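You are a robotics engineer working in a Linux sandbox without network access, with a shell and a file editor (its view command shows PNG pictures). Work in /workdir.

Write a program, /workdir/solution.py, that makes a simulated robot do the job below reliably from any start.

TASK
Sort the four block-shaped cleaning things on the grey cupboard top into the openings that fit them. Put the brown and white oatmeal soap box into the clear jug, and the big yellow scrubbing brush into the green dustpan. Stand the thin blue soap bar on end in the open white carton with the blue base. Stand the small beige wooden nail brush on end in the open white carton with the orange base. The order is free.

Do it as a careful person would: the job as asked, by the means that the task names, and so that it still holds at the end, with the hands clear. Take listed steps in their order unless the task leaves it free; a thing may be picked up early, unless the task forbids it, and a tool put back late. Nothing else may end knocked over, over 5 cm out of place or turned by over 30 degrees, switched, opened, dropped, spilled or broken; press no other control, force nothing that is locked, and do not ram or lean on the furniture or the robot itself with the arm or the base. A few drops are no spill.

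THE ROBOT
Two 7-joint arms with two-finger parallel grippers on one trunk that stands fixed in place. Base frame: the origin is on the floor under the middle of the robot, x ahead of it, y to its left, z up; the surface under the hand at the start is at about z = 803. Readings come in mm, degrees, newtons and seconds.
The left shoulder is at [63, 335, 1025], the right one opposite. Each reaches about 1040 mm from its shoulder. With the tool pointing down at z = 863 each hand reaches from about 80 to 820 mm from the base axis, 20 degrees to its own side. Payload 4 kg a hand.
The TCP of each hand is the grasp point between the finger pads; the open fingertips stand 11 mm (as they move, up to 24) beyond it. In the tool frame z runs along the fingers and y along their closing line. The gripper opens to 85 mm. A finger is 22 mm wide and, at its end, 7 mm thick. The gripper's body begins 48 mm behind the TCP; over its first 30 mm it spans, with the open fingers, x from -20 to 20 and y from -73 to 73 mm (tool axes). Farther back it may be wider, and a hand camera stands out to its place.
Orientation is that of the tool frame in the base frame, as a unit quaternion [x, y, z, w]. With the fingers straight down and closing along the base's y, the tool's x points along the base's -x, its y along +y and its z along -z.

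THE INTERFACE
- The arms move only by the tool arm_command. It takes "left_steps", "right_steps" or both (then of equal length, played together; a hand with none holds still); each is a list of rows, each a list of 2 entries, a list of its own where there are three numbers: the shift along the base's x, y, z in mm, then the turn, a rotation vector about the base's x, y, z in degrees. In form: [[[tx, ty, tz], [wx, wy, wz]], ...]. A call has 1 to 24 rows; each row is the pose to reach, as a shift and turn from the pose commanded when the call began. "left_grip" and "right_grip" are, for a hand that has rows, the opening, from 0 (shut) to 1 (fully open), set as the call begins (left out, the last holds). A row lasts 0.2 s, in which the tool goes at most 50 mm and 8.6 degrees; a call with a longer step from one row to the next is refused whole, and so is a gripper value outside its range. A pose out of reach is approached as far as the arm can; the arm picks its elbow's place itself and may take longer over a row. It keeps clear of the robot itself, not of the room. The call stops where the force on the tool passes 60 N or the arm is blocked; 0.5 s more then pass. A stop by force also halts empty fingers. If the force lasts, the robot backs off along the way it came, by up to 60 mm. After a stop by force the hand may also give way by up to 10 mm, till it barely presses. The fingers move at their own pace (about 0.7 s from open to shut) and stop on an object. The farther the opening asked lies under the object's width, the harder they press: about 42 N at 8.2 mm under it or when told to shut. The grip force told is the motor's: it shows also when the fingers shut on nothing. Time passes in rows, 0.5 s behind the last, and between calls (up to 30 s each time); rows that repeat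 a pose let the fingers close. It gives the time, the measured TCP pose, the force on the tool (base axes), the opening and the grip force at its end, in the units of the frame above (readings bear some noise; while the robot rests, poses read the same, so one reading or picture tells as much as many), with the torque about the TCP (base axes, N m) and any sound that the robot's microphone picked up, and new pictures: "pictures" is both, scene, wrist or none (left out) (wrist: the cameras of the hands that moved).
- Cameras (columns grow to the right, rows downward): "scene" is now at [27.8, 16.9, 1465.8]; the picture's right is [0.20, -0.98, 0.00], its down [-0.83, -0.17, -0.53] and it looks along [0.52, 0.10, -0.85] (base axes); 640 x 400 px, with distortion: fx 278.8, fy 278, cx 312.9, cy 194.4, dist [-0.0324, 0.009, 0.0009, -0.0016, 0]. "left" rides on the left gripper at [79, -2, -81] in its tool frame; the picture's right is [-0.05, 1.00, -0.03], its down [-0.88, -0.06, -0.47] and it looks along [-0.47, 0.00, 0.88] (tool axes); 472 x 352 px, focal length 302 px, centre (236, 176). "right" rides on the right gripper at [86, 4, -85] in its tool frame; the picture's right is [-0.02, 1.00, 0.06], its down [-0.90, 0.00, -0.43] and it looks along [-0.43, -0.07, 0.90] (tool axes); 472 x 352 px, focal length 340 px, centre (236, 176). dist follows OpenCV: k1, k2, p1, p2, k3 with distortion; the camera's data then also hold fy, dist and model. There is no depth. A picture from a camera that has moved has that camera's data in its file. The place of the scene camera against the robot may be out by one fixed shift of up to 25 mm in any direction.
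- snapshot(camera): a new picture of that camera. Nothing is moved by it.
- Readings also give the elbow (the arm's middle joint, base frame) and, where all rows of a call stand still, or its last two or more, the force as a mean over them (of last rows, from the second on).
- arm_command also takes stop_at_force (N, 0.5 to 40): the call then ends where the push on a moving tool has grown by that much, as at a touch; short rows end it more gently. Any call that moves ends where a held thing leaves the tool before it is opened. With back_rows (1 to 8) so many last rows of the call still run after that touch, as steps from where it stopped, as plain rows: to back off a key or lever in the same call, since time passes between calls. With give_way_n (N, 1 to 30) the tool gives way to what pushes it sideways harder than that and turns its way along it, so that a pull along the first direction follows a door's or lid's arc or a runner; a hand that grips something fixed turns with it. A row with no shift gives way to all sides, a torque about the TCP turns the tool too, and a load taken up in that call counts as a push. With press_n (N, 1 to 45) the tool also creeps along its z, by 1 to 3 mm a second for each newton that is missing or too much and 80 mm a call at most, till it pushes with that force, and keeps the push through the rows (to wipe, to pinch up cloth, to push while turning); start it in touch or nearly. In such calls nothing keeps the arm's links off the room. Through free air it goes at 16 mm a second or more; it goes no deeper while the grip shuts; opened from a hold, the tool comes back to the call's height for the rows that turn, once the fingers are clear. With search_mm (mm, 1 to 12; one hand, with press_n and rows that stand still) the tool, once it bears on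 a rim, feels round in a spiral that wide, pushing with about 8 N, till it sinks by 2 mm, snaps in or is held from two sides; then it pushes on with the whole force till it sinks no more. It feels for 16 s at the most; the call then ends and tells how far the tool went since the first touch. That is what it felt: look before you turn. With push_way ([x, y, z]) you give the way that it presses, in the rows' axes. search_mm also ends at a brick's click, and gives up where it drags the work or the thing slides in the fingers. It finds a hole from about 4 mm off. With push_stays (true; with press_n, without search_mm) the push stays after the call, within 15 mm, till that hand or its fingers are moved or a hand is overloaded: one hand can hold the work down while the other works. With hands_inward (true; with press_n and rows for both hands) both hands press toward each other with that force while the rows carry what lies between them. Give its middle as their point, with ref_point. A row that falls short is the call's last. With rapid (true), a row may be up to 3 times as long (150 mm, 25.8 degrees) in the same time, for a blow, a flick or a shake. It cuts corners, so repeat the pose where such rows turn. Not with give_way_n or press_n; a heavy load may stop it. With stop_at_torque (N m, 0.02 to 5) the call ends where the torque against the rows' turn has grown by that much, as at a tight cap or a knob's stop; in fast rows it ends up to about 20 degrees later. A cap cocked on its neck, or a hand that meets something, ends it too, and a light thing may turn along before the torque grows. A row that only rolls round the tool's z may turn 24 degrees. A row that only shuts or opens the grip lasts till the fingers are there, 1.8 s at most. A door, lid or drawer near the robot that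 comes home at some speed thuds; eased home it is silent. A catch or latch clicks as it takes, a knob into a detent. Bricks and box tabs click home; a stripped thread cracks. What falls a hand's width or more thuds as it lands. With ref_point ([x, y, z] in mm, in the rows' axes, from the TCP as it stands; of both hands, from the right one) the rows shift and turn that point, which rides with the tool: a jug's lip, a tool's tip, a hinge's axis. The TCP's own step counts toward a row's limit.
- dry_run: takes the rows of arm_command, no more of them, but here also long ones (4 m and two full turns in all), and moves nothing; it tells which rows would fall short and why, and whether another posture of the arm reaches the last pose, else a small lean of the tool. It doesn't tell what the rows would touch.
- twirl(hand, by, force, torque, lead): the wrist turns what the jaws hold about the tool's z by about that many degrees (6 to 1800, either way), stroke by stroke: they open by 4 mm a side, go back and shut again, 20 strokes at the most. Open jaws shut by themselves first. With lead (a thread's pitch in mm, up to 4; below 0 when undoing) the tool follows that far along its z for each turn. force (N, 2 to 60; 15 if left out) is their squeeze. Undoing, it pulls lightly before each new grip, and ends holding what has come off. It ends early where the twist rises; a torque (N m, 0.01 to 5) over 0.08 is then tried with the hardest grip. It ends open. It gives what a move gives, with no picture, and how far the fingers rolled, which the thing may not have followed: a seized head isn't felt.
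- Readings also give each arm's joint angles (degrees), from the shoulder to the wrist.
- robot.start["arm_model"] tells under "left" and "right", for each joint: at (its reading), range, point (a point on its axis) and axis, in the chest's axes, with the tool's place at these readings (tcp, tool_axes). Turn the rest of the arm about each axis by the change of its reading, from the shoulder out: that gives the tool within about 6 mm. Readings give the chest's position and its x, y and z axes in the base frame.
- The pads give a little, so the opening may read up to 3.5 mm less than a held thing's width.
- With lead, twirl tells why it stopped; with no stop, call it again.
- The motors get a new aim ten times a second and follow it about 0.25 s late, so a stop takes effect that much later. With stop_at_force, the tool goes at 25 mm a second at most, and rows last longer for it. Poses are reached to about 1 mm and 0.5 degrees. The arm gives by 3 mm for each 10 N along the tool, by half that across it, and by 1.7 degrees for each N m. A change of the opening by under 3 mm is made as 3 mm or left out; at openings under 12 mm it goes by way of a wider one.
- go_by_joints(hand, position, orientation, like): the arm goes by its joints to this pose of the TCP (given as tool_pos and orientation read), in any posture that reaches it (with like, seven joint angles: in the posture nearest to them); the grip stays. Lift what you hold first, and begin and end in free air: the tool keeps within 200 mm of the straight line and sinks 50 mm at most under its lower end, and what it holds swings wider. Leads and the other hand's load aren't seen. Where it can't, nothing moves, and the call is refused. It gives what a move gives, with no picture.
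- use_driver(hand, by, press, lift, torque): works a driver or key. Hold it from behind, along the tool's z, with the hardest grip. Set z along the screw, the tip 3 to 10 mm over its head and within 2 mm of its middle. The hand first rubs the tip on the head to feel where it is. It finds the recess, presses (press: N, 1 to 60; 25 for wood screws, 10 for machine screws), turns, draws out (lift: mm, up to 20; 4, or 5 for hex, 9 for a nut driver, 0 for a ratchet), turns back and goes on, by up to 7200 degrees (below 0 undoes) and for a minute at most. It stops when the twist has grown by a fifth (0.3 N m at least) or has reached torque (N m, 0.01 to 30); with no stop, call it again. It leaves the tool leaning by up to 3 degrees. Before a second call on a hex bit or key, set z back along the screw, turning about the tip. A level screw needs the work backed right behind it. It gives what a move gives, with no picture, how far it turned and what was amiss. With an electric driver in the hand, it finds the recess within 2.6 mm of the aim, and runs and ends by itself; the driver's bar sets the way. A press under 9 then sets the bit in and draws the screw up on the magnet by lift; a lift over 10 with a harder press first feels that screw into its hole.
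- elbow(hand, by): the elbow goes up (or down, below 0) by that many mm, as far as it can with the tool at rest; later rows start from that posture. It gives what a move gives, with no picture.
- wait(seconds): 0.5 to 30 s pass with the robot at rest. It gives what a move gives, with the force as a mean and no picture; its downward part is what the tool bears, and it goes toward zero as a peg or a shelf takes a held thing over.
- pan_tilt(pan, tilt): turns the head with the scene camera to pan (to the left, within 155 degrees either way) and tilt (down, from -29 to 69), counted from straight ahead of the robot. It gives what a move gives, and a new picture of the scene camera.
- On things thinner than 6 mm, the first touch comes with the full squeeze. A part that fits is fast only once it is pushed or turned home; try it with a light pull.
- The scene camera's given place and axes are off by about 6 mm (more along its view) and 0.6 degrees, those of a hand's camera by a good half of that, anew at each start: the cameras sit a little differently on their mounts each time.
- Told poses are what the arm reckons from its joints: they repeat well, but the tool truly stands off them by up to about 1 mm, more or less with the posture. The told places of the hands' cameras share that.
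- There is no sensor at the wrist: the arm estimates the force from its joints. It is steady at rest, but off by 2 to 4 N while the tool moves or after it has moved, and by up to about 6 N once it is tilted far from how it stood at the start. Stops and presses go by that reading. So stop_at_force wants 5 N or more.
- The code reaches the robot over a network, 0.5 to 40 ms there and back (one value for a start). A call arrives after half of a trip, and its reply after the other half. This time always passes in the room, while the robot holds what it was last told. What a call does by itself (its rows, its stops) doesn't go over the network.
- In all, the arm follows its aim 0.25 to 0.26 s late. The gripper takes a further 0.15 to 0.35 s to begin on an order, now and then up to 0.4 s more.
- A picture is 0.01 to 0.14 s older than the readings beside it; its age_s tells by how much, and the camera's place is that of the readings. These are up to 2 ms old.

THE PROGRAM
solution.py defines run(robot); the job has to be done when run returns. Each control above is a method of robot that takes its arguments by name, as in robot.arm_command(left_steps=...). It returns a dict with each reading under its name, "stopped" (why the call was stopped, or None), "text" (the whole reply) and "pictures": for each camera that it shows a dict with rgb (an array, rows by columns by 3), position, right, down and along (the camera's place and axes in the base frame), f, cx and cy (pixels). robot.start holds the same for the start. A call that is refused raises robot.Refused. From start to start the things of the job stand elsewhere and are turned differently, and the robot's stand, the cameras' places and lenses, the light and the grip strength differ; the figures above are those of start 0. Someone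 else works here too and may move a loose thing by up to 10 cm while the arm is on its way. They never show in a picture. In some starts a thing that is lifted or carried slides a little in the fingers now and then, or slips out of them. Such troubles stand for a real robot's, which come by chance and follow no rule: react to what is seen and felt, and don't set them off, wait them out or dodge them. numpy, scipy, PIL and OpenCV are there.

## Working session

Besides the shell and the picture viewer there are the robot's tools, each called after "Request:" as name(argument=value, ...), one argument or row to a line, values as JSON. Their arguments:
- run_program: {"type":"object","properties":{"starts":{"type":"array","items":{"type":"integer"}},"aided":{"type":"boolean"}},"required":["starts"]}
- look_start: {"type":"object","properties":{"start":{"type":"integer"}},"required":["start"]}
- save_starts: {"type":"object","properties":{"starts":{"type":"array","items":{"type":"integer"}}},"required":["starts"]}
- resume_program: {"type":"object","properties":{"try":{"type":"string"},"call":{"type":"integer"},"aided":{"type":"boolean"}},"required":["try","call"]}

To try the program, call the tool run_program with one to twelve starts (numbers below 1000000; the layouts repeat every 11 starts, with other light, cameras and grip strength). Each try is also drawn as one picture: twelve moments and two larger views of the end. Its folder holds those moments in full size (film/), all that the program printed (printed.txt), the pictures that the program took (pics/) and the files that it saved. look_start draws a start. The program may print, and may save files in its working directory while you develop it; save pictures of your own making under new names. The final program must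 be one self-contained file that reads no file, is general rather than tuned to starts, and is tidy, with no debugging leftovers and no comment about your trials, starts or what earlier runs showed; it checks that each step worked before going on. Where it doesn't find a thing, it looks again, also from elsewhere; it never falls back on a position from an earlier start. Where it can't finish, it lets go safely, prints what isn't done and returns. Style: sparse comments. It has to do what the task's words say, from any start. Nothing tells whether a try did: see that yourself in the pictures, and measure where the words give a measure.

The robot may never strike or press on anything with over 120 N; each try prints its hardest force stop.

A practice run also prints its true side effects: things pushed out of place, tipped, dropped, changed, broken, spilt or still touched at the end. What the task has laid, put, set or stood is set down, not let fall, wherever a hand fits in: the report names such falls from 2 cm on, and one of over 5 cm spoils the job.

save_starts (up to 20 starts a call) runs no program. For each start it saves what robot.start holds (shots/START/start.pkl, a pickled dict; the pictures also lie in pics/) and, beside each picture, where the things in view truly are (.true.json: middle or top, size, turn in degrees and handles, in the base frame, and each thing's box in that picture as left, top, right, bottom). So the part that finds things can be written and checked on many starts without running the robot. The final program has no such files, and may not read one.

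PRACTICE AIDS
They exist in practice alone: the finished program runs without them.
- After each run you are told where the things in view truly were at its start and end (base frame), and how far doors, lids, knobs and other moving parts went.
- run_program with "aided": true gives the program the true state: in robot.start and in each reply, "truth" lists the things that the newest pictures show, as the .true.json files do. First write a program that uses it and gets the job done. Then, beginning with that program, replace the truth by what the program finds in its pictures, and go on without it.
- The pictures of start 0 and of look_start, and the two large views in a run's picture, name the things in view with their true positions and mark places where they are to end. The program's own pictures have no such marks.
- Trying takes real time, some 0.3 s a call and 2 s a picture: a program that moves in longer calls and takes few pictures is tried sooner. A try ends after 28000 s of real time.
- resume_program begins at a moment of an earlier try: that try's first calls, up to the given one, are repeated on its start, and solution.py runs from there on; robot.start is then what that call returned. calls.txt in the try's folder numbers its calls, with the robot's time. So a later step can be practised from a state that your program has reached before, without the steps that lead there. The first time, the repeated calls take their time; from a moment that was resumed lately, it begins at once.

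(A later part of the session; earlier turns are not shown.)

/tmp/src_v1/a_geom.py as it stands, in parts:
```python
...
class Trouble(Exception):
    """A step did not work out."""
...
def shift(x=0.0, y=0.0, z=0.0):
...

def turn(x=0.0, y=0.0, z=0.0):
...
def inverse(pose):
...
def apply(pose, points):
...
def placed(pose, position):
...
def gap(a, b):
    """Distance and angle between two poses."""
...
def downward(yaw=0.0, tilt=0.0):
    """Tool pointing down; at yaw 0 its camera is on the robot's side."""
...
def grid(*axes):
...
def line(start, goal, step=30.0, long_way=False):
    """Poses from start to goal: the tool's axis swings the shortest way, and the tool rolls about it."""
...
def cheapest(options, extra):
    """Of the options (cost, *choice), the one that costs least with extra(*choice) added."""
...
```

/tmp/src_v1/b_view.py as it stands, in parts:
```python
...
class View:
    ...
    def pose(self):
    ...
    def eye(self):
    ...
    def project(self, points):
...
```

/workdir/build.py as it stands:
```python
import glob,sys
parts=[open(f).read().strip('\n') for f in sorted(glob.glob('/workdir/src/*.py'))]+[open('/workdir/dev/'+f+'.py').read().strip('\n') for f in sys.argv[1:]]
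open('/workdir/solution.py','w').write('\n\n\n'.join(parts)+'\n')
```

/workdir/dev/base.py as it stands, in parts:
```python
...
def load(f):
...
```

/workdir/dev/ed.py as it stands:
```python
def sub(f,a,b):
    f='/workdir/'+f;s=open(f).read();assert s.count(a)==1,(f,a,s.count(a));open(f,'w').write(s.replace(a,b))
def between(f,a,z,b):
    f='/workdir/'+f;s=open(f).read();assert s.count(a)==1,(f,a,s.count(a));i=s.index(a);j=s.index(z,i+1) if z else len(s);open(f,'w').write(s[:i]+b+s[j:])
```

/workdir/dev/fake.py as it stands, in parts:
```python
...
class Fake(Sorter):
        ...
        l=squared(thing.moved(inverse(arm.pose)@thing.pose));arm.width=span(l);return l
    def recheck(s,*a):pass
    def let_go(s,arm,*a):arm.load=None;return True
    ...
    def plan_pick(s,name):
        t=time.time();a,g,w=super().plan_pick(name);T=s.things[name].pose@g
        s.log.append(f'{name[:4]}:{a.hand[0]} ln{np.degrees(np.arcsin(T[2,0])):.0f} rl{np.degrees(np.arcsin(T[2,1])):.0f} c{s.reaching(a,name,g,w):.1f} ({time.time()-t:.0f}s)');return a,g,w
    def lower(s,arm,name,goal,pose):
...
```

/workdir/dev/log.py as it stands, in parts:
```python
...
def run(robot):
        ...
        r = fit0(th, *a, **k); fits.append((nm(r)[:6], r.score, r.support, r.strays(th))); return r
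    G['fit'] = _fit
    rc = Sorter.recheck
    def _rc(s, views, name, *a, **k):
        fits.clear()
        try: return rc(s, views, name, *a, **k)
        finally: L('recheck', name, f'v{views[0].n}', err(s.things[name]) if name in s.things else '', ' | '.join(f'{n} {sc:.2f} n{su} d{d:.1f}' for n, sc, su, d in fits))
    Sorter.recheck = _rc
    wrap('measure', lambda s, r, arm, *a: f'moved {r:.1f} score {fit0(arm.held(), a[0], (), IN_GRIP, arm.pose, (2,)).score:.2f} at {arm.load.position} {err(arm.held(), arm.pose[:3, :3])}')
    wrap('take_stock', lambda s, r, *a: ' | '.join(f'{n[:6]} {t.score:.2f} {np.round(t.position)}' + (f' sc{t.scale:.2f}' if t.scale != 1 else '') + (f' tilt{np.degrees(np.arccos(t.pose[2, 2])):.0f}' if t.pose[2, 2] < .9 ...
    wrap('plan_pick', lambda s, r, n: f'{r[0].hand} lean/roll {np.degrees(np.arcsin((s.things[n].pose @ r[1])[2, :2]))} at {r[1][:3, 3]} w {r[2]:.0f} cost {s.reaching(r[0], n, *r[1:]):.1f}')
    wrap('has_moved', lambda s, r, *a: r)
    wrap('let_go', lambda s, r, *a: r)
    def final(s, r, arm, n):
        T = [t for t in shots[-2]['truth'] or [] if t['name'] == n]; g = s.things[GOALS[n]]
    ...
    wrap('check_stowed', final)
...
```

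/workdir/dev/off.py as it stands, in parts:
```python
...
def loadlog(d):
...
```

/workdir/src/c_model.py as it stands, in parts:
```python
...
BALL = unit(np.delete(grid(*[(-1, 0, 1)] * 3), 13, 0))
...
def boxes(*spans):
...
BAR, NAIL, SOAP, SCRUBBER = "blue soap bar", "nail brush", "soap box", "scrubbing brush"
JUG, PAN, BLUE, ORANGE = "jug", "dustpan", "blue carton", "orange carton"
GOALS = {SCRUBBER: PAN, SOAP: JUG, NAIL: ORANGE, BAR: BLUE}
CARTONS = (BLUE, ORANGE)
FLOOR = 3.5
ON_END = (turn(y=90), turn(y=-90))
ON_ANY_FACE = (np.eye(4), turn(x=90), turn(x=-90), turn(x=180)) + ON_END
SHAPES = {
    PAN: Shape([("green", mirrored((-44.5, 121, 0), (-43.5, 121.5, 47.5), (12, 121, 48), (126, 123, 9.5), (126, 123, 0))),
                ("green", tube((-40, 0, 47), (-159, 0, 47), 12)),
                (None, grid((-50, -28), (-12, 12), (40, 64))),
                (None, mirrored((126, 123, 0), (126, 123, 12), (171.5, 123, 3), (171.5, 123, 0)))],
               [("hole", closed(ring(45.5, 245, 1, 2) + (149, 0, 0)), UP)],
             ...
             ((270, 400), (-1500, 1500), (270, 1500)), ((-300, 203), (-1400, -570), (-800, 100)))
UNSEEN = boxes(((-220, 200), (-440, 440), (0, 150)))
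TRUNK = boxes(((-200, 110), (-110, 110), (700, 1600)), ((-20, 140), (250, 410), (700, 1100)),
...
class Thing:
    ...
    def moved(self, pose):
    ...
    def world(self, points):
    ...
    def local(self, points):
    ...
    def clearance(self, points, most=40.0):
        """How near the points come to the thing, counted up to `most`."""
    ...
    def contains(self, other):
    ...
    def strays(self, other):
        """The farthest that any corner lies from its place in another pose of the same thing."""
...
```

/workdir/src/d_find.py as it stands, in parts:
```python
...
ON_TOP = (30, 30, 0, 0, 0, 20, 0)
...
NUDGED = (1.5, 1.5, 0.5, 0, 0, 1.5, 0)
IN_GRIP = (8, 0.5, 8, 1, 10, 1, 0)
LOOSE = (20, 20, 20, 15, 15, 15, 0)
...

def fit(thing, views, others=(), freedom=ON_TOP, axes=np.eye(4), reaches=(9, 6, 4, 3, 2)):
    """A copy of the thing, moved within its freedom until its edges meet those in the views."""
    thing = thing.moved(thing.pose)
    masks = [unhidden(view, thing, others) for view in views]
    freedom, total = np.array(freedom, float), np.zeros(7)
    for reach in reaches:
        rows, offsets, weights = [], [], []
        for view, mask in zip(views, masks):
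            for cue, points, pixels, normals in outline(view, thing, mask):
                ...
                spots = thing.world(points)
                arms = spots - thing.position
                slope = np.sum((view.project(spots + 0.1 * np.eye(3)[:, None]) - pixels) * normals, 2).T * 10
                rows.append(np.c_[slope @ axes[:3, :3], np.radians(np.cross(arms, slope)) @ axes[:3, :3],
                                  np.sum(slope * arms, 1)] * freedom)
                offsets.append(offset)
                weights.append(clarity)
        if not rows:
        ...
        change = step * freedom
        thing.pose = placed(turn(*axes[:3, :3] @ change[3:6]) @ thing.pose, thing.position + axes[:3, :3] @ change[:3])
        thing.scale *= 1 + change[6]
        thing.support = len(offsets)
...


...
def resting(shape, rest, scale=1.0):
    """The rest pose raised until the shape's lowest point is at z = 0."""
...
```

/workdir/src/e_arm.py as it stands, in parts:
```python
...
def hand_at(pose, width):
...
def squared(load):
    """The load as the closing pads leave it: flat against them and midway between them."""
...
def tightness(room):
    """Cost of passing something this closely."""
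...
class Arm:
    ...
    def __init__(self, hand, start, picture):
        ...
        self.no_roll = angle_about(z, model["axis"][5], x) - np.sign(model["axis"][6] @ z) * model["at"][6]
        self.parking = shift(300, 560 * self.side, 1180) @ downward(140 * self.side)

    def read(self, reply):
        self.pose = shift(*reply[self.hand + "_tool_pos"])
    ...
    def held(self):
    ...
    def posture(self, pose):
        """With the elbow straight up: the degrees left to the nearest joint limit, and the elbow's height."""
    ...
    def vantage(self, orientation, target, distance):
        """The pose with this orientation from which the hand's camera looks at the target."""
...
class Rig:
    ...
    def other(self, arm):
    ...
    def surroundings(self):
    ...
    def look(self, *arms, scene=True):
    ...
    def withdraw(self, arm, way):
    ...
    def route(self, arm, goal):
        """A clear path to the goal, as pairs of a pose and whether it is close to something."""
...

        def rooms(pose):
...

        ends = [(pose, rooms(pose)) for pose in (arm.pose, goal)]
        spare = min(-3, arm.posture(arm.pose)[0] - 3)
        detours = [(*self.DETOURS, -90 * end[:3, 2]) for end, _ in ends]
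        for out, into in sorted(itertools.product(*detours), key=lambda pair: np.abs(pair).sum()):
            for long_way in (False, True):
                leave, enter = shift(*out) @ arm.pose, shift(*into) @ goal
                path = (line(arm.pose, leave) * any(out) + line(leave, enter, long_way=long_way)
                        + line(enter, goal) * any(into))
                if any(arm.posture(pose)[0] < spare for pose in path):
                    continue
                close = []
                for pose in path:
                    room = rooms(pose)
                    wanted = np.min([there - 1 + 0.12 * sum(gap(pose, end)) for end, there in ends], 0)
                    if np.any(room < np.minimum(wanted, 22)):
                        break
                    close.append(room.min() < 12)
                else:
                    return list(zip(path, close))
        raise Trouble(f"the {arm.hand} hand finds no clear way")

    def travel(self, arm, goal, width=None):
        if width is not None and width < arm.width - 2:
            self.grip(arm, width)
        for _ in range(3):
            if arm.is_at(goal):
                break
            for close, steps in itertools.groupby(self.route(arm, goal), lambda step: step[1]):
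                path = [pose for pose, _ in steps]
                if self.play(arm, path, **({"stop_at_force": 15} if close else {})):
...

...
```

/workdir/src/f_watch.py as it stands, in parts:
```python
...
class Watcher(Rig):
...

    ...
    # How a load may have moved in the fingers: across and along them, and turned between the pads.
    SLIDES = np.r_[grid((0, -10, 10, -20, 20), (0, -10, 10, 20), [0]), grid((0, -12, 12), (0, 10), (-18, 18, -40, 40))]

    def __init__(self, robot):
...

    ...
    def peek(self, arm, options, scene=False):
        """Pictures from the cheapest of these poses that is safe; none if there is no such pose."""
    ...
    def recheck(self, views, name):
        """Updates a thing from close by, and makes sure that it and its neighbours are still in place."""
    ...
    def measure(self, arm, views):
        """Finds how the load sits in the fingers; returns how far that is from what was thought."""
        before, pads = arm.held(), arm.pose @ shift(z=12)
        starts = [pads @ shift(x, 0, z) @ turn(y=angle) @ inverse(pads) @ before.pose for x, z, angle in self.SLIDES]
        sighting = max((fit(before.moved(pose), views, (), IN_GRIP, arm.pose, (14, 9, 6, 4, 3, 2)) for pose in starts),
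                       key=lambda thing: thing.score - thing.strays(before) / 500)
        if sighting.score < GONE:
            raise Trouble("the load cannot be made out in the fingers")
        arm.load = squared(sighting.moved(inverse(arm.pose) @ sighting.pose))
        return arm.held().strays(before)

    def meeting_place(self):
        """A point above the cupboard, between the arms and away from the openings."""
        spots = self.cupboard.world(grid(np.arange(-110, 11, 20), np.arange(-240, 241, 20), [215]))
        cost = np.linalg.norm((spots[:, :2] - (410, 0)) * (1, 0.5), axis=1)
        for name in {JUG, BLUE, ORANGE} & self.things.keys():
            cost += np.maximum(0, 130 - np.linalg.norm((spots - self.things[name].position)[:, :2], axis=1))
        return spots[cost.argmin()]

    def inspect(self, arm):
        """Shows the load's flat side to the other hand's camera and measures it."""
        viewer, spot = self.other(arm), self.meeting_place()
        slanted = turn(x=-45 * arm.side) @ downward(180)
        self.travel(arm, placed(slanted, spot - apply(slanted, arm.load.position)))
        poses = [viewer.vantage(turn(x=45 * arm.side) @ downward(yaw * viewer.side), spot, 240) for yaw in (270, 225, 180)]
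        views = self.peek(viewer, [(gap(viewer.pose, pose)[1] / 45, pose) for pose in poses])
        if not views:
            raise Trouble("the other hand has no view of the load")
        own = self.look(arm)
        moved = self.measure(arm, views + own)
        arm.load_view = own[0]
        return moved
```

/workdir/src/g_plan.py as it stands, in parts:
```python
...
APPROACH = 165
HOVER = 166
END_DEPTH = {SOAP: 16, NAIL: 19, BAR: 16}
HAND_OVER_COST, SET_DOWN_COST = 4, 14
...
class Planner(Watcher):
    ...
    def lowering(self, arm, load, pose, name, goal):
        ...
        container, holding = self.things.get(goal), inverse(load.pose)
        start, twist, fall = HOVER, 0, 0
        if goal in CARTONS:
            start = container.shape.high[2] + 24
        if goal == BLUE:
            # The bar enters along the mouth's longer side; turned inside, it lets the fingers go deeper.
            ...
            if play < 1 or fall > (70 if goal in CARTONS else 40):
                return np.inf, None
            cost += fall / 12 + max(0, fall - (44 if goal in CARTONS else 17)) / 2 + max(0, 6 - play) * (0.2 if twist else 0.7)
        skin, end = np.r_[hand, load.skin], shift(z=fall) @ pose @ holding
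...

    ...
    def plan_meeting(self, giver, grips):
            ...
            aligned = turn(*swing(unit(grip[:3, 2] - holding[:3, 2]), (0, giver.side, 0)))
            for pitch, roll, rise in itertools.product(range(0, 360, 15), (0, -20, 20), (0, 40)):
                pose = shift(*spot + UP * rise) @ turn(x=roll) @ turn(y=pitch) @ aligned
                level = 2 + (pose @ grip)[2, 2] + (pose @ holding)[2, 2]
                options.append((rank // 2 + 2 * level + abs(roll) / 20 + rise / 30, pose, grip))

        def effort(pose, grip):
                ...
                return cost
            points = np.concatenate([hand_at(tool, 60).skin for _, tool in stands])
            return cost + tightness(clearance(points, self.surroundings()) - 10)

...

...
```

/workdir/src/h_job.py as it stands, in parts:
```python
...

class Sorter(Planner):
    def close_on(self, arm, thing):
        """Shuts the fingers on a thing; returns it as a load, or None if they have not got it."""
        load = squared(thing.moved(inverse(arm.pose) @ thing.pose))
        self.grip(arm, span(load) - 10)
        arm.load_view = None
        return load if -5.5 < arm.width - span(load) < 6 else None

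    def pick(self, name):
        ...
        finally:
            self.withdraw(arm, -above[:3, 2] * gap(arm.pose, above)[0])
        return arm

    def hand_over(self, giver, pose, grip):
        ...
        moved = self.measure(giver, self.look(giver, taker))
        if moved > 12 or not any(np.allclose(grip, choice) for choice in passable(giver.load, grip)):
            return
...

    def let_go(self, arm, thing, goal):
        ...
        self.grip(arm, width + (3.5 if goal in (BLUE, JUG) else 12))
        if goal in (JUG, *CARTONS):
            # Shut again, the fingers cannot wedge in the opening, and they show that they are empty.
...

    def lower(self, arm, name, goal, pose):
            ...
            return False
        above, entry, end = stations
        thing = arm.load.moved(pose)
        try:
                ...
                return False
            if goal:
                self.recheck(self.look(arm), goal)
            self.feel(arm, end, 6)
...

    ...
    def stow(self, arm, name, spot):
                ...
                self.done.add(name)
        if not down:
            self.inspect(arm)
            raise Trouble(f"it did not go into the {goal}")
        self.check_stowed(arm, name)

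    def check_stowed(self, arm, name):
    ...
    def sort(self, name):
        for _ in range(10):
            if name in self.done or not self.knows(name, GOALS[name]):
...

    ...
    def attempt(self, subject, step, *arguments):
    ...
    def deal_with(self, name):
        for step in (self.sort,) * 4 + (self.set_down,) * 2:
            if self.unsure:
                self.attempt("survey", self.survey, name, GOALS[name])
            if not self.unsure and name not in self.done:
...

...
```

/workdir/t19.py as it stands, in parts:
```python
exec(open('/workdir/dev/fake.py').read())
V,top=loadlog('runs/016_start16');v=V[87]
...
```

```bash
cd /workdir && export OMP_NUM_THREADS=1 OPENBLAS_NUM_THREADS=1; python - <<'EOF'
exec(open('/workdir/dev/ed.py').read())
sub('src/c_model.py','UNSEEN = boxes(((-220, 200), (-440, 440), (0, 150)))','UNSEEN = boxes(((-1500, 1500), (-1500, 1500), (-1500, 150)))')
sub('src/d_find.py','''def fit(thing, views, others=(), freedom=ON_TOP, axes=np.eye(4), reaches=(9, 6, 4, 3, 2)):
    """A copy of the thing, moved within its freedom until its edges meet those in the views."""
    thing = thing.moved(thing.pose)
''','''def fit(thing, views, others=(), freedom=ON_TOP, pivot=None, reaches=(9, 6, 4, 3, 2)):
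    """A copy of the thing, moved within its freedom until its edges meet those in the views."""
    thing = thing.moved(thing.pose)
''')
sub('src/d_find.py','''        rows, offsets, weights = [], [], []
''','''        axes, middle = (np.eye(3), thing.position) if pivot is None else (pivot[:3, :3], pivot[:3, 3])
        rows, offsets, weights = [], [], []
''')
between('src/d_find.py','''                arms = spots - thing.position
''','''                offsets.append(offset)''','''                slope = np.sum((view.project(spots + 0.1 * np.eye(3)[:, None]) - pixels) * normals, 2).T * 10
                rows.append(np.c_[slope @ axes, np.radians(np.cross(spots - middle, slope)) @ axes,
                                  np.sum(slope * (spots - thing.position), 1)] * freedom)
''')
sub('src/d_find.py','''        thing.pose = placed(turn(*axes[:3, :3] @ change[3:6]) @ thing.pose, thing.position + axes[:3, :3] @ change[:3])
''','''        thing.pose = shift(*middle + axes @ change[:3]) @ turn(*axes @ change[3:6]) @ shift(*-middle) @ thing.pose
''')
EOF
cat > t20.py <<'EOF'
exec(open('/workdir/dev/off.py').read())
import re
VAR={'sq':None,'r3':(8,.5,8,3,10,1,0),'r3y1':(8,1.2,8,3,10,1,0),'r1':(8,.3,8,1,10,.5,0),'y0':(8,0,8,3,10,0,0)}
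E={}
for d in sorted(glob.glob('runs/01[456]_*')):
    V,top=loadlog(d);prev=''
    for l in open(d+'/log.txt'):
        if ' . ' in l:continue
        m=re.search(r'measure (\w+) v(\d+)-(\d+)',l)
        if m and 'inspect' in prev:
            W=V[int(m[2]):int(m[3])+1];T=W[0].arms[m[1]][0];n=next(iter(W[0].held))
            nx=V[int(m[3])+1]
            if n not in nx.held:prev=l;continue
            th=nx.held[n].moved(T@inverse(nx.arms[m[1]][0])@nx.held[n].pose)
            tr=[t for v in W for t in v.truth or [] if t['name']==n]
            if tr:
              for k,f in VAR.items():
                r=fit(th,W,(),f,T@shift(z=12),(9,6,4,3,2)) if f else th
                dt=(np.degrees(np.arccos(abs(r.pose[2,2])))-min(tr[0]['tilt'],180-tr[0]['tilt']))
                E.setdefault((n,k),[]).append(np.r_[(r.position-tr[0]['centre'])@T[:3,:3],dt,r.score*100])
        prev=l
for (n,k),e in E.items():
    e=np.array(e);print(f'{n[:6]} {k:5}',len(e),'rms',np.sqrt((e**2).mean(0)),'max',np.abs(e[:,:4]).max(0))
EOF
python t20.py
```

```text
soap b sq    30 rms [1.  0.8 0.8 1.  0. ] max [2.6 2.6 1.9 4. ]
soap b r3    30 rms [ 1.1  0.7  0.9  1.  54.9] max [2.9 1.5 2.2 3.5]
soap b r3y1  30 rms [ 1.1  0.8  0.9  1.1 55.3] max [2.8 1.7 2.4 4. ]
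soap b r1    30 rms [ 1.   0.7  0.9  0.7 54. ] max [2.6 1.4 2.1 2.3]
soap b y0    30 rms [ 1.1  0.8  0.9  1.1 52.8] max [2.8 1.6 2.3 2.8]
nail b sq    34 rms [1.2 1.1 1.1 1.7 0. ] max [3.7 2.7 2.6 4.1]
nail b r3    34 rms [ 1.   0.9  1.1  0.9 58.9] max [2.4 3.4 2.6 3.6]
nail b r3y1  34 rms [ 1.   1.1  1.   0.5 59.9] max [2.8 3.9 2.6 1.4]
nail b r1    34 rms [ 0.9  0.7  1.2  0.9 57.6] max [2.8 2.8 2.8 2.8]
nail b y0    34 rms [ 0.9  0.8  1.2  1.1 55.4] max [2.3 3.  2.8 3.6]
blue s sq    21 rms [0.9 0.5 0.9 0.6 0. ] max [2.4 1.2 2.6 1.1]
blue s r3    21 rms [ 0.9  0.8  0.9  1.4 56.2] max [2.5 2.  2.5 4.4]
blue s r3y1  21 rms [ 0.9  0.9  0.9  1.5 57. ] max [2.5 2.3 2.5 4. ]
blue s r1    21 rms [ 0.9  0.5  0.9  0.7 55.9] max [2.5 1.  2.5 1.5]
blue s y0    21 rms [ 0.9  0.7  0.9  1.4 55.5] max [2.5 1.8 2.5 4.6]
```

```bash
cd /workdir && python - <<'EOF'
exec(open('/workdir/dev/ed.py').read())
sub('src/d_find.py','IN_GRIP = (8, 0.5, 8, 1, 10, 1, 0)','IN_GRIP = (8, 0.5, 8, 1.5, 10, 0.7, 0)')
sub('src/f_watch.py','''        starts = [pads @ shift(x, 0, z) @ turn(y=angle) @ inverse(pads) @ before.pose for x, z, angle in self.SLIDES]
        sighting = max((fit(before.moved(pose), views, (), IN_GRIP, arm.pose, (14, 9, 6, 4, 3, 2)) for pose in starts),
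''','''        square = shift(z=-12) @ squared(arm.load).pose
        starts = [pads @ shift(x, 0, z) @ turn(y=angle) @ square for x, z, angle in self.SLIDES]
        sighting = max((fit(before.moved(pose), views, (), IN_GRIP, pads, (14, 9, 6, 4, 3, 2)) for pose in starts),
''')
sub('src/f_watch.py','arm.load = squared(sighting.moved(inverse(arm.pose) @ sighting.pose))','arm.load = sighting.moved(inverse(arm.pose) @ sighting.pose)')
EOF
./lg 016_start13 225 645 | grep -v -E "inspect|recheck|take_stock|has_moved|survey" | sed -E 's/ score/ s/; s/tilt.*//' | cut -c1-100; echo; ./lg 016_start18 335 625 | grep -v -E "inspect|recheck|take_stock|has_moved|survey" | sed -E 's/ score/ s/; s/tilt.*//' | cut -c1-100
```

```text
 249.8 TROUBLE in pick soap box the soap box does not show where it was
 305.2 pick soap box
 305.2 plan_pick soap box left lean/roll [0. 0.] at [-10. 0. 4.1] w 80 cost 1.8
 333.2 hand_over left 
 346.1 measure left v56-58 moved 9.5 s 0.41 at [10.2 0. 10.7] err[0.7 0.4 0.8] 
 361.2 measure right v59-61 moved 2.2 s 0.51 at [22.2 0. 47.9] err[ 1.3 -0.2 0.5] 
 361.2 stow right soap box 
 388.2 measure right v64-66 moved 31.7 s 0.51 at [12.3 0. 59.1] err[ 0.7 -1.3 0.3] 
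 388.2 hand_over right 
 404.7 measure right v67-69 moved 5.5 s 0.40 at [ 9. 0. 58.4] err[ 0.4 -2.2 -0.3] 
 424.1 measure left v70-72 moved 4.4 s 0.43 at [17.5 0. 48.3] err[-2.2 -0.5 0.2] 
 424.1 hand_over left 
 440.5 measure left v73-75 moved 3.3 s 0.42 at [18.6 0. 46.7] err[-0.4 -0.2 -1.7] 
 460.1 measure right v76-78 moved 5.3 s 0.53 at [23.1 0. 47.2] err[ 0. -0.7 0.2] 
 460.1 stow right soap box 
 486.0 measure right v81-83 moved 9.4 s 0.56 at [20.6 0. 50.6] err[ 1. -1. -0.] 
 486.0 stow right soap box 
 511.9 measure right v86-88 moved 0.3 s 0.56 at [20.7 0. 50.4] err[ 0.7 -0.5 -0.5] 
 511.9 stow right soap box 
 525.2 lower right soap box jug 
 538.5 let_go right jug True
 550.5 check_stowed right soap box FINAL [-9.8 -2.6 47.2] 
 550.5 pick nail brush
 550.5 plan_pick nail brush right lean/roll [-12. 0.] at [-2.3 0. 8.8] w 54 cost 0.1
 573.9 hand_over right 
 583.9 measure right v99-101 moved 7.8 s 0.43 at [-3. 0. 13.5] err[-3.7 1.7 2.1] 
 598.9 measure left v102-104 moved 3.7 s 0.39 at [-9.2 0. 54. ] err[-1.8 -2.5 -1.4] 
 598.9 stow left nail brush 
 622.5 measure left v107-109 moved 12.3 s 0.53 at [-15.1 0. 62.7] err[-3.3 -1. 0.7] 
 622.5 stow left nail brush 
 634.0 lower left nail brush orange carton 

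 342.2 pick nail brush
 342.2 plan_pick nail brush left lean/roll [0. 0.] at [0. 0. 8.7] w 54 cost 0.0
 369.7 hand_over left 
 383.0 measure left v62-64 moved 16.7 s 0.69 at [ 0.1 0. 24.3] err[-0.8 0.4 0.4] 
 383.0 hand_over left 
 397.9 measure left v65-67 moved 0.9 s 0.71 at [-0. 0. 24.6] err[-1.3 0.2 0.1] 
 413.7 measure right v68-70 moved 3.7 s 0.54 at [18.2 0. 49.8] err[ 1.3 0.1 -1. ] 
 413.7 hand_over right 
 431.3 measure right v71-73 moved 8.9 s 0.49 at [13.5 0. 54. ] err[-0.8 0.4 1.7] 
 451.0 measure left v74-76 moved 3.4 s 0.65 at [25.4 0. 46.3] err[-0.7 0.2 -0.3] 
 451.0 stow left nail brush 
 478.3 measure left v79-81 moved 8.0 s 0.62 at [24.1 0. 49.9] err[-0.3 0. -0.7] 
 478.3 stow left nail brush 
 505.6 measure left v84-86 moved 7.2 s 0.60 at [23.1 0. 54.1] err[ 0.4 -0. -0.3] 
 505.6 hand_over left 
 521.3 measure left v87-89 moved 1.3 s 0.52 at [22.8 0. 54.6] err[ 0. 0.2 -0.1] 
 540.8 measure right v90-92 moved 2.8 s 0.65 at [15.9 0. 49.1] err[-0.6 -0.4 -0.3] 
 540.8 stow right nail brush 
 566.6 measure right v95-97 moved 17.2 s 0.63 at [10.5 0. 57.3] err[-0.8 0.1 -0.4] 
 566.6 hand_over right 
 580.8 measure right v98-100 moved 3.3 s 0.58 at [12.2 0. 57.3] err[ 0.9 -0. -1.3] 
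 600.2 measure left v101-103 moved 8.3 s 0.59 at [21.1 0. 47.7] err[0.2 0.2 0.2] 
 600.2 stow left nail brush 
 614.7 lower left nail brush orange carton 
```

```bash
cd /workdir && export OMP_NUM_THREADS=1; cat > dev/slips.py <<'EOF'
exec(open('/workdir/dev/off.py').read())
import re
for d in sys.argv[1:]:
    L=open(d+'/log.txt').read().split('\n')
    if not any('left the tool' in l or 'has lost' in l for l in L):continue
    V,top=loadlog(d);tg={};pos={};seen=set()
    for l in L:
        m=re.match(r' *([\d.]+) +\. arm_c (\w) \d+ \{(.*?)\} \[(.*?)\]',l)
        if m:
            pos[m[2]]=np.array(m[4].split(),float)
            if 'grip' in m[3]:tg[m[2]]=float(m[1])
        m=re.match(r' *([\d.]+) TROUBLE in (\w+) .*the (\w)\w+ hand has lost',l)
        if m and m[1] not in seen:
            seen.add(m[1]);t=float(m[1]);ts=[float(v.tag.split()[1]) for v in V];i=int(np.searchsorted(ts,t+.1))
            if i>=len(V):continue
            n=[n for n in GOALS if n not in V[i].things and (n in V[i-1].things or n in V[i-1].held)][0]
            tr=[x for v in V[i:i+11] for x in v.truth or [] if x['name']==n]
            p=apply(inverse(top),pos[m[3]])
            print(d[5:],n[:6],m[2],f'after {t-tg[m[3]]:.0f}s at',np.round(p),*([np.round(apply(inverse(top),tr[0]['centre'])-p)[:2],tr[0]['tilt']] if tr else []))
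EOF
python dev/slips.py runs/008* runs/01[456]*; python dev/moves.py 016_start21 016_start22 016_start13 016_start12 016_start14 015_start1 014_start9 014_start10 | grep -v -E "released|tilt (8.|90)"
```

```text
008_start1 scrubb pick after 2s at [-134.  -52.  152.] [14. 16.] 0
008_start3 scrubb pick after 1s at [-69.  72. 133.] [-4. -4.] 0
008_start3 soap b stow after 156s at [-21. 236. 304.] [-21. -13.] 90
008_start5 soap b survey after 62s at [ 16.  76. 316.] [-72. -44.] 0
008_start5 nail b pick after 2s at [-133.  -43.  113.] [-2. -8.] 0
014_start7 blue s pick after 3s at [ -94. -188.  185.] [ 0. -1.] 0
015_start3 soap b inspect after 5s at [-98.  -3. 252.] [  49. -150.] 158
015_start4 scrubb pick after 1s at [-109.  117.  130.] [-5. -2.] 0
015_start4 nail b pick after 2s at [-156.  -41.  112.] [4. 4.] 0
015_start5 blue s hand_over after 12s at [-72. -76. 228.]
016_start13 soap b pick after 2s at [ -76. -144.   86.] [2. 1.] 0
016_start13 blue s pick after 2s at [ 106. -212.  140.] [23. -7.] 0
016_start15 nail b survey after 80s at [ -64. -195.  294.] [-303.  -31.] 180
016_start16 nail b hand_over after 7s at [-124.  -43.  195.] [-3. -9.] 0
016_start18 nail b pick after 2s at [-157. -287.   85.] [ 2. -1.] 0
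016_start19 blue s hand_over after 10s at [-109. -138.  216.] [ -9. -37.] 0
016_start21 nail b hand_over after 10s at [-101. -109.  205.] [98. 15.] 90
016_start22 nail b pick after 2s at [-138. -295.  133.] [80. -7.] 180
016_start22 nail b pick after 1s at [ -37. -343.   79.] [-18.  31.] 180
016_start21
  254-277 v45 measuring jug moved [9. 0. 0.] yaw 4 tilt 0
  351-364 v60 nail brush moved [-1.  0.  0.] yaw 3 tilt 77
016_start22
  88-100 v16 scrubbing brush moved [ 33. -32.   0.] yaw 0 tilt 0
  310-332 v57 box0 moved [32. 17.  0.] yaw 17 tilt 0
  310-332 v57 nail brush moved [65. 11.  0.] yaw -10 tilt 180
  406-423 v72 nail brush moved [  2. -10.   0.] yaw -2 tilt 180
  547-562 v97 box1 moved [-8. -3.  0.] yaw -1 tilt 0
016_start13
  241-247 v39 soap box moved [-61.  27.   0.] yaw 0 tilt 0
  678-695 v120 blue soap bar moved [-15.   5.   0.] yaw -9 tilt 0
016_start12
  153-159 v24 soap box moved [-62.   4.   0.] yaw -1 tilt 0
  380-385 v65 box1 moved [-2. -2.  1.] yaw -1 tilt 0
016_start14
  136-142 v24 soap box moved [ 13. -62.   0.] yaw 0 tilt 0
015_start1
  320-326 v56 blue soap bar moved [52. 69.  0.] yaw 0 tilt 0
014_start9
  82-88 v14 scrubbing brush moved [-15. -48.   0.] yaw 0 tilt 0
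014_start10
  133-139 v24 soap box moved [28. 63.  0.] yaw 1 tilt 0
```

```bash
cd /workdir && cat > /tmp/e6.py <<'EOF'
exec(open('/workdir/dev/ed.py').read())
sub('src/f_watch.py','''    SLIDES = np.r_[grid((0, -10, 10, -20, 20), (0, -10, 10, 20), [0]), grid((0, -12, 12), (0, 10), (-18, 18, -40, 40))]
''','''    SLIDES = np.r_[grid(range(-36, 37, 12), (-10, 0, 10, 20), [0]), grid((-12, 0, 12), (0, 10), (-40, -18, 18, 40))]
''')
sub('src/f_watch.py','''            raise Trouble("the load cannot be made out in the fingers")
        arm.load = sighting''','''            return np.inf
        arm.load = sighting''')
between('src/f_watch.py','    def meeting_place(self):',None,'''    def meeting_place(self):
        """A point low above the cupboard, away from its edge and the openings, with room for both hands."""
        spots = grid(np.arange(-110, 41, 25), np.arange(-240, 241, 30), (85, 115, 145, 180, 220))
        costs = spots[:, 2] + np.maximum(0, -30 - spots[:, 0])
        spots = self.cupboard.world(spots)
        costs += np.linalg.norm((spots[:, :2] - (420, 0)) * (0.6, 0.3), axis=1)
        for name in {JUG, BLUE, ORANGE} & self.things.keys():
            costs += np.maximum(0, 150 - np.linalg.norm((spots - self.things[name].position)[:, :2], axis=1))
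        tools = [arm.slanted @ shift(z=-20) for arm in self.arms]
        points = np.concatenate([hand_at(tool, 60).skin for tool in tools] + [55 * BALL])

        def crowding(spot):
            strain = sum(arm.strain(shift(*spot) @ tool) for arm, tool in zip(self.arms, tools))
            return min(1000, 20 * (strain + tightness(clearance(points + spot, self.surroundings()) - 14)))

        return cheapest(zip(costs, spots), crowding)[1][0]

    def inspect(self, arm):
        """Shows the load's flat side to the other hand's camera and measures it."""
        viewer, spot = self.other(arm), self.meeting_place()
        self.travel(arm, placed(arm.slanted, spot - apply(arm.slanted, arm.load.position)))
        poses = [viewer.vantage(viewer.slanted @ turn(z=-roll * viewer.side), spot, 240) for roll in (90, 45, 0)]
        views = self.peek(viewer, [(gap(viewer.pose, pose)[1] / 45, pose) for pose in poses])
        own = self.look(arm)
        moved = self.measure(arm, views + own) if views else np.inf
        if np.isinf(moved):
            raise Trouble("it cannot be made out in the fingers")
        arm.load_view = own[0]
        return moved
''')
sub('src/e_arm.py','''downward(140 * self.side)
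''','''downward(140 * self.side)
        self.slanted = turn(x=-45 * self.side) @ downward(180)
''')
sub('src/e_arm.py','np.minimum(wanted, 22)','np.minimum(wanted, 30 if arm.load else 22)')
sub('src/g_plan.py','(0, -20, 20), (0, 40)):','(0, -20, 20), (0, 35, 80, 135)):')
sub('src/g_plan.py','rise / 30, pose, grip','rise / 20, pose, grip')
sub('src/g_plan.py','''            points = np.concatenate([hand_at(tool, 60).skin for _, tool in stands])
''','''            points = np.concatenate([hand_at(tool, 60).skin for _, tool in stands] + [giver.load.moved(pose).skin])
''')
sub('src/g_plan.py','''        start, twist, fall = HOVER, 0, 0
        if goal in CARTONS:
            start = container.shape.high[2] + 24
''','''        start = container.shape.high[2] + 22 if goal in NARROW else 110
        twist = fall = 0
''')
sub('src/g_plan.py','HOVER = 166\n','')
sub('src/c_model.py','CARTONS = (BLUE, ORANGE)\n','CARTONS = (BLUE, ORANGE)\nNARROW = (JUG, *CARTONS)\n')
sub('src/h_job.py','goal in (JUG, *CARTONS)','goal in NARROW')
sub('src/h_job.py','''            self.withdraw(arm, -above[:3, 2] * gap(arm.pose, above)[0])
''','''            self.withdraw(arm, -above[:3, 2] * (70 if arm.load else gap(arm.pose, above)[0]))
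''')
sub('src/h_job.py','''        if moved > 12 or not''','''        if np.isinf(moved):
            self.withdraw(taker, -60 * taker.pose[:3, 2])
            self.inspect(giver)
        if moved > 20 or not''')
sub('src/h_job.py','''        above, entry, end = stations
''','''        aside = apply(turn(z=144 * self.misses), (3.5 * (self.misses > 0), 0, 0))
        above, entry, end = (shift(*aside) @ station for station in stations)
''')
sub('src/h_job.py','''            if goal:
                self.recheck(self.look(arm), goal)''','''            if goal in NARROW:
                self.recheck(self.look(arm), goal)''')
sub('src/h_job.py','''        if not down:
            self.inspect(arm)
            raise Trouble(f"it did not go into the {goal}")
        self.check_stowed(arm, name)
''','''        if down:
            self.check_stowed(arm, name)
        else:
            print(f"{name}: it did not go into the {goal}")
            self.misses += self.inspect(arm) < 3
''')
sub('src/h_job.py','''class Sorter(Planner):
''','''class Sorter(Planner):
    """Carries out the steps, and checks each of them."""

    def __init__(self, robot):
        super().__init__(robot)
        self.misses = 0

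''')
sub('src/h_job.py','''        arm.load_view = None
''','''        arm.load_view, self.misses = None, 0
''')
sub('src/h_job.py','''            if self.unsure:
                self.attempt("survey", self.survey, name, GOALS[name])''','''            if self.unsure and name not in self.done:
                self.attempt("survey", self.survey, name, GOALS[name])''')
sub('src/h_job.py','for _ in range(10):','for _ in range(16):')
sub('dev/fake.py',"    def recheck(s,*a):pass","    def hand_over(s,g,p,*a):s.log.append(f'M{np.round(s.cupboard.local(p[:3,3])).astype(int)}'.replace('  ',' '));super().hand_over(g,p,*a)\n    def recheck(s,*a):pass")
sub('dev/log.py',"IN_GRIP, arm.pose, (2,))","IN_GRIP, arm.pose @ shift(z=12), (2,))")
EOF
python /tmp/e6.py; export OMP_NUM_THREADS=1 OPENBLAS_NUM_THREADS=1; python - <<'EOF'
exec(open('/workdir/dev/off.py').read())
for s in (1,-1):
  for yaw,roll in ((270,90),(225,45)):
    print(gap(turn(x=45*-s)@downward(yaw*s), turn(x=-45*s)@downward(180)@turn(z=-roll*s))[1].round(),end=' ')
EOF
(python dev/fake.py "range(0,6)" > /tmp/f1 2>&1 &  python dev/fake.py "range(6,11)" > /tmp/f2 2>&1; wait); cat /tmp/f1 /tmp/f2 | sed -E 's/ ln-?0 / /g; s/ rl-?0 / /g; s/ c0.0//g; s/ \([0-9]s\)//g; s/ tw0//g'
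```

```text
0.0 0.0 0.0 0.0 0 FAIL 4s cpu 52s scru:l >l f-4; soap:r rl-9 c0.2 M[-35 -90 115] TROUBLE soap box the right hand finds no clear way;
1 OK 19s cpu 253s scru:l >l f-4; soap:r ln-12 M[ -60 -240 115] >l c1.0 f12; nail:l ln12 M[ -60 -240 115] >r ln-30 c8.8 f41; blue:l M[ -60 -240 115] >r c4.0 f43 tw13;
2 FAIL 10s cpu 136s scru:l >l f-4; soap:l M[ -10 -180 115] >r ln-20 c2.4 f15; nail:r ln-12 c0.1 M[ 15 -240  85] TROUBLE nail brush the left hand finds no clear way;
3 OK 15s cpu 238s scru:l >l f-4; soap:r M[-35 -60 115] >l ln-10 c0.9 f11; nail:l ln12 M[-35 -60 115] >r ln-20 c5.3 f41; blue:r M[-35 -60 115] >l ln10 c4.4 f42 tw13;
4 OK 18s cpu 233s scru:l >l f-4; soap:r ln12 rl9 c0.5 M[-85  0 115] >l c1.0 f12; nail:l M[-85  0 115] >r c3.4 f41; blue:r ln-12 M[-85  0 115] >l c4.0 f43 tw13;
5 OK 16s cpu 238s scru:l >l f-4; soap:l M[-60 -60 115] >r ln-10 c0.9 f11; nail:l M[-60 -60 115] >r ln-20 c6.2 f41; blue:r ln-12 c0.1 M[-60 -60 115] >l ln10 c3.9 f42 tw12;
6 OK 21s cpu 229s scru:l >l f-4; soap:l M[-35 30 115] >r ln-10 c0.9 f11; nail:r M[-35 30 115] >l c3.4 f41; blue:l c0.6 M[-35 30 115] >r ln-10 c9.9 f53;
7 OK 17s cpu 258s scru:l >l f-4; soap:l M[-35 -90 115] >r ln-10 c0.9 f11; nail:l M[-35 -90 115] >r ln-20 c5.0 f41; blue:l M[-35 -90 115] >r c4.0 f43 tw13;
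8 FAIL 13s cpu 123s scru:l >l f-4; soap:r M[-85  0 115] >l c1.0 f12; nail:r ln-11 rl18 c4.2 M[-85  0 115] TROUBLE nail brush the right hand finds no clear way;
9 OK 13s cpu 255s scru:l >l f-4; soap:l M[-85  0 85] >r ln-20 c4.5 f15; nail:l ln12 M[-85  0 85] >r ln-20 c6.0 f43; blue:l ln12 M[-85  0 85] >r ln-20 c10.6 f54;
10 OK 19s cpu 244s scru:l >l f-4; soap:l M[-85 -60 85] >r ln-20 c2.4 f15; nail:r ln-12 M[-85 -60 120] >l c3.4 f41; blue:l ln24 c1.4 M[-85 -60 120] >r c4.0 f43 tw13;
```

```bash
cd /workdir && cat > /tmp/e7.py <<'EOF'
exec(open('/workdir/dev/ed.py').read())
between('src/e_arm.py','''        ends = [(pose, rooms(pose)) for pose in (arm.pose, goal)]''','    def travel(self','''        ends = [(pose, rooms(pose)) for pose in (arm.pose, goal)]
        least = np.minimum(np.min([there for _, there in ends], 0) - 3, 1)
        spare = min(-3, arm.posture(arm.pose)[0] - 3)

        def path(out, into, long_way):
            leave, enter = shift(*out) @ arm.pose, shift(*into) @ goal
            middle = line(leave, enter, long_way=long_way)
            return line(arm.pose, leave) * any(out) + middle + line(enter, goal) * any(into)

        def risk(*detour):
            poses, cost = path(*detour), 0
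            if any(arm.posture(pose)[0] < spare for pose in poses):
                return np.inf
            for pose in poses:
                room = rooms(pose)
                if np.any(room < least):
                    return np.inf
                wanted = np.min([there - 1 + 0.12 * sum(gap(pose, end)) for end, there in ends], 0)
                cost += 4 * np.sum(np.maximum(0, np.minimum(wanted, 32 if arm.load else 25) - room) ** 2)
            return cost

        detours = itertools.product(*[(*self.DETOURS, -95 * end[:3, 2]) for end, _ in ends], (False, True))
        choice = cheapest([(np.abs([out, into]).sum() + 150 * long_way, out, into, long_way)
                           for out, into, long_way in detours], risk)[1]
        if not choice:
            raise Trouble(f"the {arm.hand} hand finds no clear way")
        return [(pose, rooms(pose).min() < 12) for pose in path(*choice)]

''')
sub('dev/fake.py',"    def recheck(s,*a):pass","""    def route(s,*a):
        r=super().route(*a);n=sum(c for _,c in r)
        if n:s.log.append(f'close{n}')
        return r
    def recheck(s,*a):pass""")
EOF
python /tmp/e7.py; export OMP_NUM_THREADS=1 OPENBLAS_NUM_THREADS=1; cat > fk <<'EOF'
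#!/bin/bash
export OMP_NUM_THREADS=1 OPENBLAS_NUM_THREADS=1; cd /workdir
(python dev/fake.py "range(0,6)" > /tmp/f1 2>&1 &  python dev/fake.py "range(6,11)" > /tmp/f2 2>&1; wait); cat /tmp/f1 /tmp/f2 | sed -E 's/ ln-?0 / /g; s/ rl-?0 / /g; s/ c0.0//g; s/ \([0-9]s\)//g; s/ tw0//g; s/M\[[^]]* ([0-9]+)\]/M\1/g'
EOF
chmod +x fk; ./fk
```

```text
0 OK 25s cpu 248s scru:l >l f-4; soap:r rl-9 c0.2 M115 >l ln-10 c0.9 f11; nail:l ln12 c0.2 M115 >r c3.4 f41; blue:l c0.1 M115 >r c4.0 f43 tw13;
1 OK 21s cpu 252s scru:l >l f-4; soap:r ln-12 M115 >l c1.0 f12; nail:l ln12 M115 close1 >r ln-30 c8.8 f41; close1 blue:l M115 >r c4.0 f43 tw13;
2 OK 24s cpu 240s scru:l >l f-4; soap:l M115 >r ln-20 c2.4 f15; nail:r ln-12 c0.1 M85 >l ln10 c3.5 f42; blue:l ln-24 M120 >r c4.0 f43 tw13;
3 OK 17s cpu 237s scru:l >l f-4; soap:r M115 >l ln-10 c0.9 f11; nail:l ln12 M115 >r ln-20 c5.3 f41; blue:r M115 >l ln10 c4.4 f42 tw13;
4 OK 20s cpu 233s scru:l >l f-4; soap:r ln12 rl9 c0.5 M115 >l c1.0 f12; nail:l M115 >r c3.4 f41; blue:r ln-12 M115 >l c4.0 f43 tw13;
5 OK 17s cpu 238s scru:l >l f-4; soap:l M115 >r ln-10 c0.9 f11; nail:l M115 >r ln-20 c6.2 f41; blue:r ln-12 c0.1 M115 >l ln10 c3.9 f42 tw12;
6 OK 21s cpu 233s scru:l >l f-4; soap:l M115 >r ln-10 c0.9 f11; nail:r M115 >l c3.4 f41; blue:l c0.6 M115 >r ln-10 c9.9 f53;
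7 OK 18s cpu 258s scru:l >l f-4; soap:l M115 >r ln-10 c0.9 f11; nail:l M115 >r ln-20 c5.0 f41; blue:l M115 >r c4.0 f43 tw13;
8 OK 23s cpu 236s scru:l >l f-4; soap:r M115 >l c1.0 f12; nail:r ln-11 rl18 c4.2 M115 >l c3.4 f41; blue:l M115 >r ln-30 c11.8 f56;
9 OK 15s cpu 254s scru:l >l f-4; soap:l M85 close1 >r ln-20 c4.5 f15; nail:l ln12 M85 >r ln-20 c6.0 f43; blue:l ln12 M85 >r ln-20 c10.6 f54;
10 OK 21s cpu 250s scru:l >l f-4; soap:l M85 >r ln-20 c2.4 f15; nail:r ln-12 M120 >l c3.4 f41; blue:l ln24 c1.4 M120 >r c4.0 f43 tw13;
```

```bash
cd /workdir && cat > dev/fuzz.py <<'EOF'
exec(open('/workdir/dev/fake.py').read())
class Fake(Fake):
    def measure(s,arm,views):
        if s.rng.random()>.3:return 0
        b=arm.load;r=s.rng;p=shift(z=12)
        n=b.moved(p@shift(r.uniform(-10,10),0,r.uniform(0,10))@turn(y=r.uniform(-20,20))@turn(x=r.uniform(-2,2))@inverse(p)@squared(b).pose)
        if n.clearance([(0,0,18)])<1:arm.load=n
        return arm.load.strays(b)
def scene(seed):
    rng=np.random.default_rng(seed);top,P=pickle.load(open(f'/workdir/dev/layout{seed%11}.pkl','rb'))
    n=list(GOALS)[rng.integers(4)];sh=SHAPES[n];T={k:Thing(SHAPES[k],p) for k,p in P.items()}
    done=list(GOALS)[:list(GOALS).index(n)]
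    while 1:
        c=P[n][:3,3] if rng.random()<.5 or n==SCRUBBER else apply(top,(-50,-50,0))
        a=rng.uniform(0,6.3);c=c+rng.uniform(20,110)*np.array([np.cos(a),np.sin(a),0]);c[2]=top[2,3]
        k=0 if rng.random()<.5 else rng.integers(len(sh.rests))
        if n==BAR:k=0
        th=Thing(sh,shift(*c)@turn(z=rng.uniform(0,360))@resting(sh,sh.rests[k]));l=apply(inverse(top),c)
        if -200<l[0]<170 and abs(l[1])<380 and all(o.clearance(th.skin)>1 and not(o.shape.hollow and o.contains(th)) for kk,o in T.items() if kk!=n and kk not in done):break
    P[n]=th.pose
    for d in done:del P[d]
    f=Fake(top,P);f.rng=rng;f.done=set(done);return f,n,k,l
if sys.argv[0].endswith('fuzz.py'):
  ok=0
  for seed in eval(sys.argv[1]):
    f,n,k,l=scene(seed);t=time.time();near=min((round(o.clearance(f.things[n].skin)),kk[:6]) for kk,o in f.things.items() if kk!=n)
    try:
        f.sort(n);ok+=1
        if len(f.log)>7 or time.time()-t>40:print(seed,'long',f'{time.time()-t:.0f}s rest{k}',' '.join(x[:4] for x in f.log),flush=True)
    except Trouble as e:print(seed,n,f'rest{k}',np.round(l[:2]),near,e,f'{time.time()-t:.0f}s',' '.join(x[:14] for x in f.log)[:150],flush=True)
  print('ok',ok)
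EOF
export OMP_NUM_THREADS=1 OPENBLAS_NUM_THREADS=1; (timeout 570 python dev/fuzz.py "range(0,55)" > /tmp/f1 2>&1 &  timeout 570 python dev/fuzz.py "range(55,110)" > /tmp/f2 2>&1; wait); cat /tmp/f1 /tmp/f2
```

```text
12 nail brush rest1 [28. 14.] (6, 'jug') there is no room for the fingers around it 5s 
22 blue soap bar rest0 [143. -52.] (38, 'jug') there is no room for the fingers around it 4s 
ok 53
89 blue soap bar rest0 [-53. -72.] (5, 'jug') there is no room for the fingers around it 4s 
ok 54
```

```bash
cd /workdir && python build.py log
```

```text
(no output)
```

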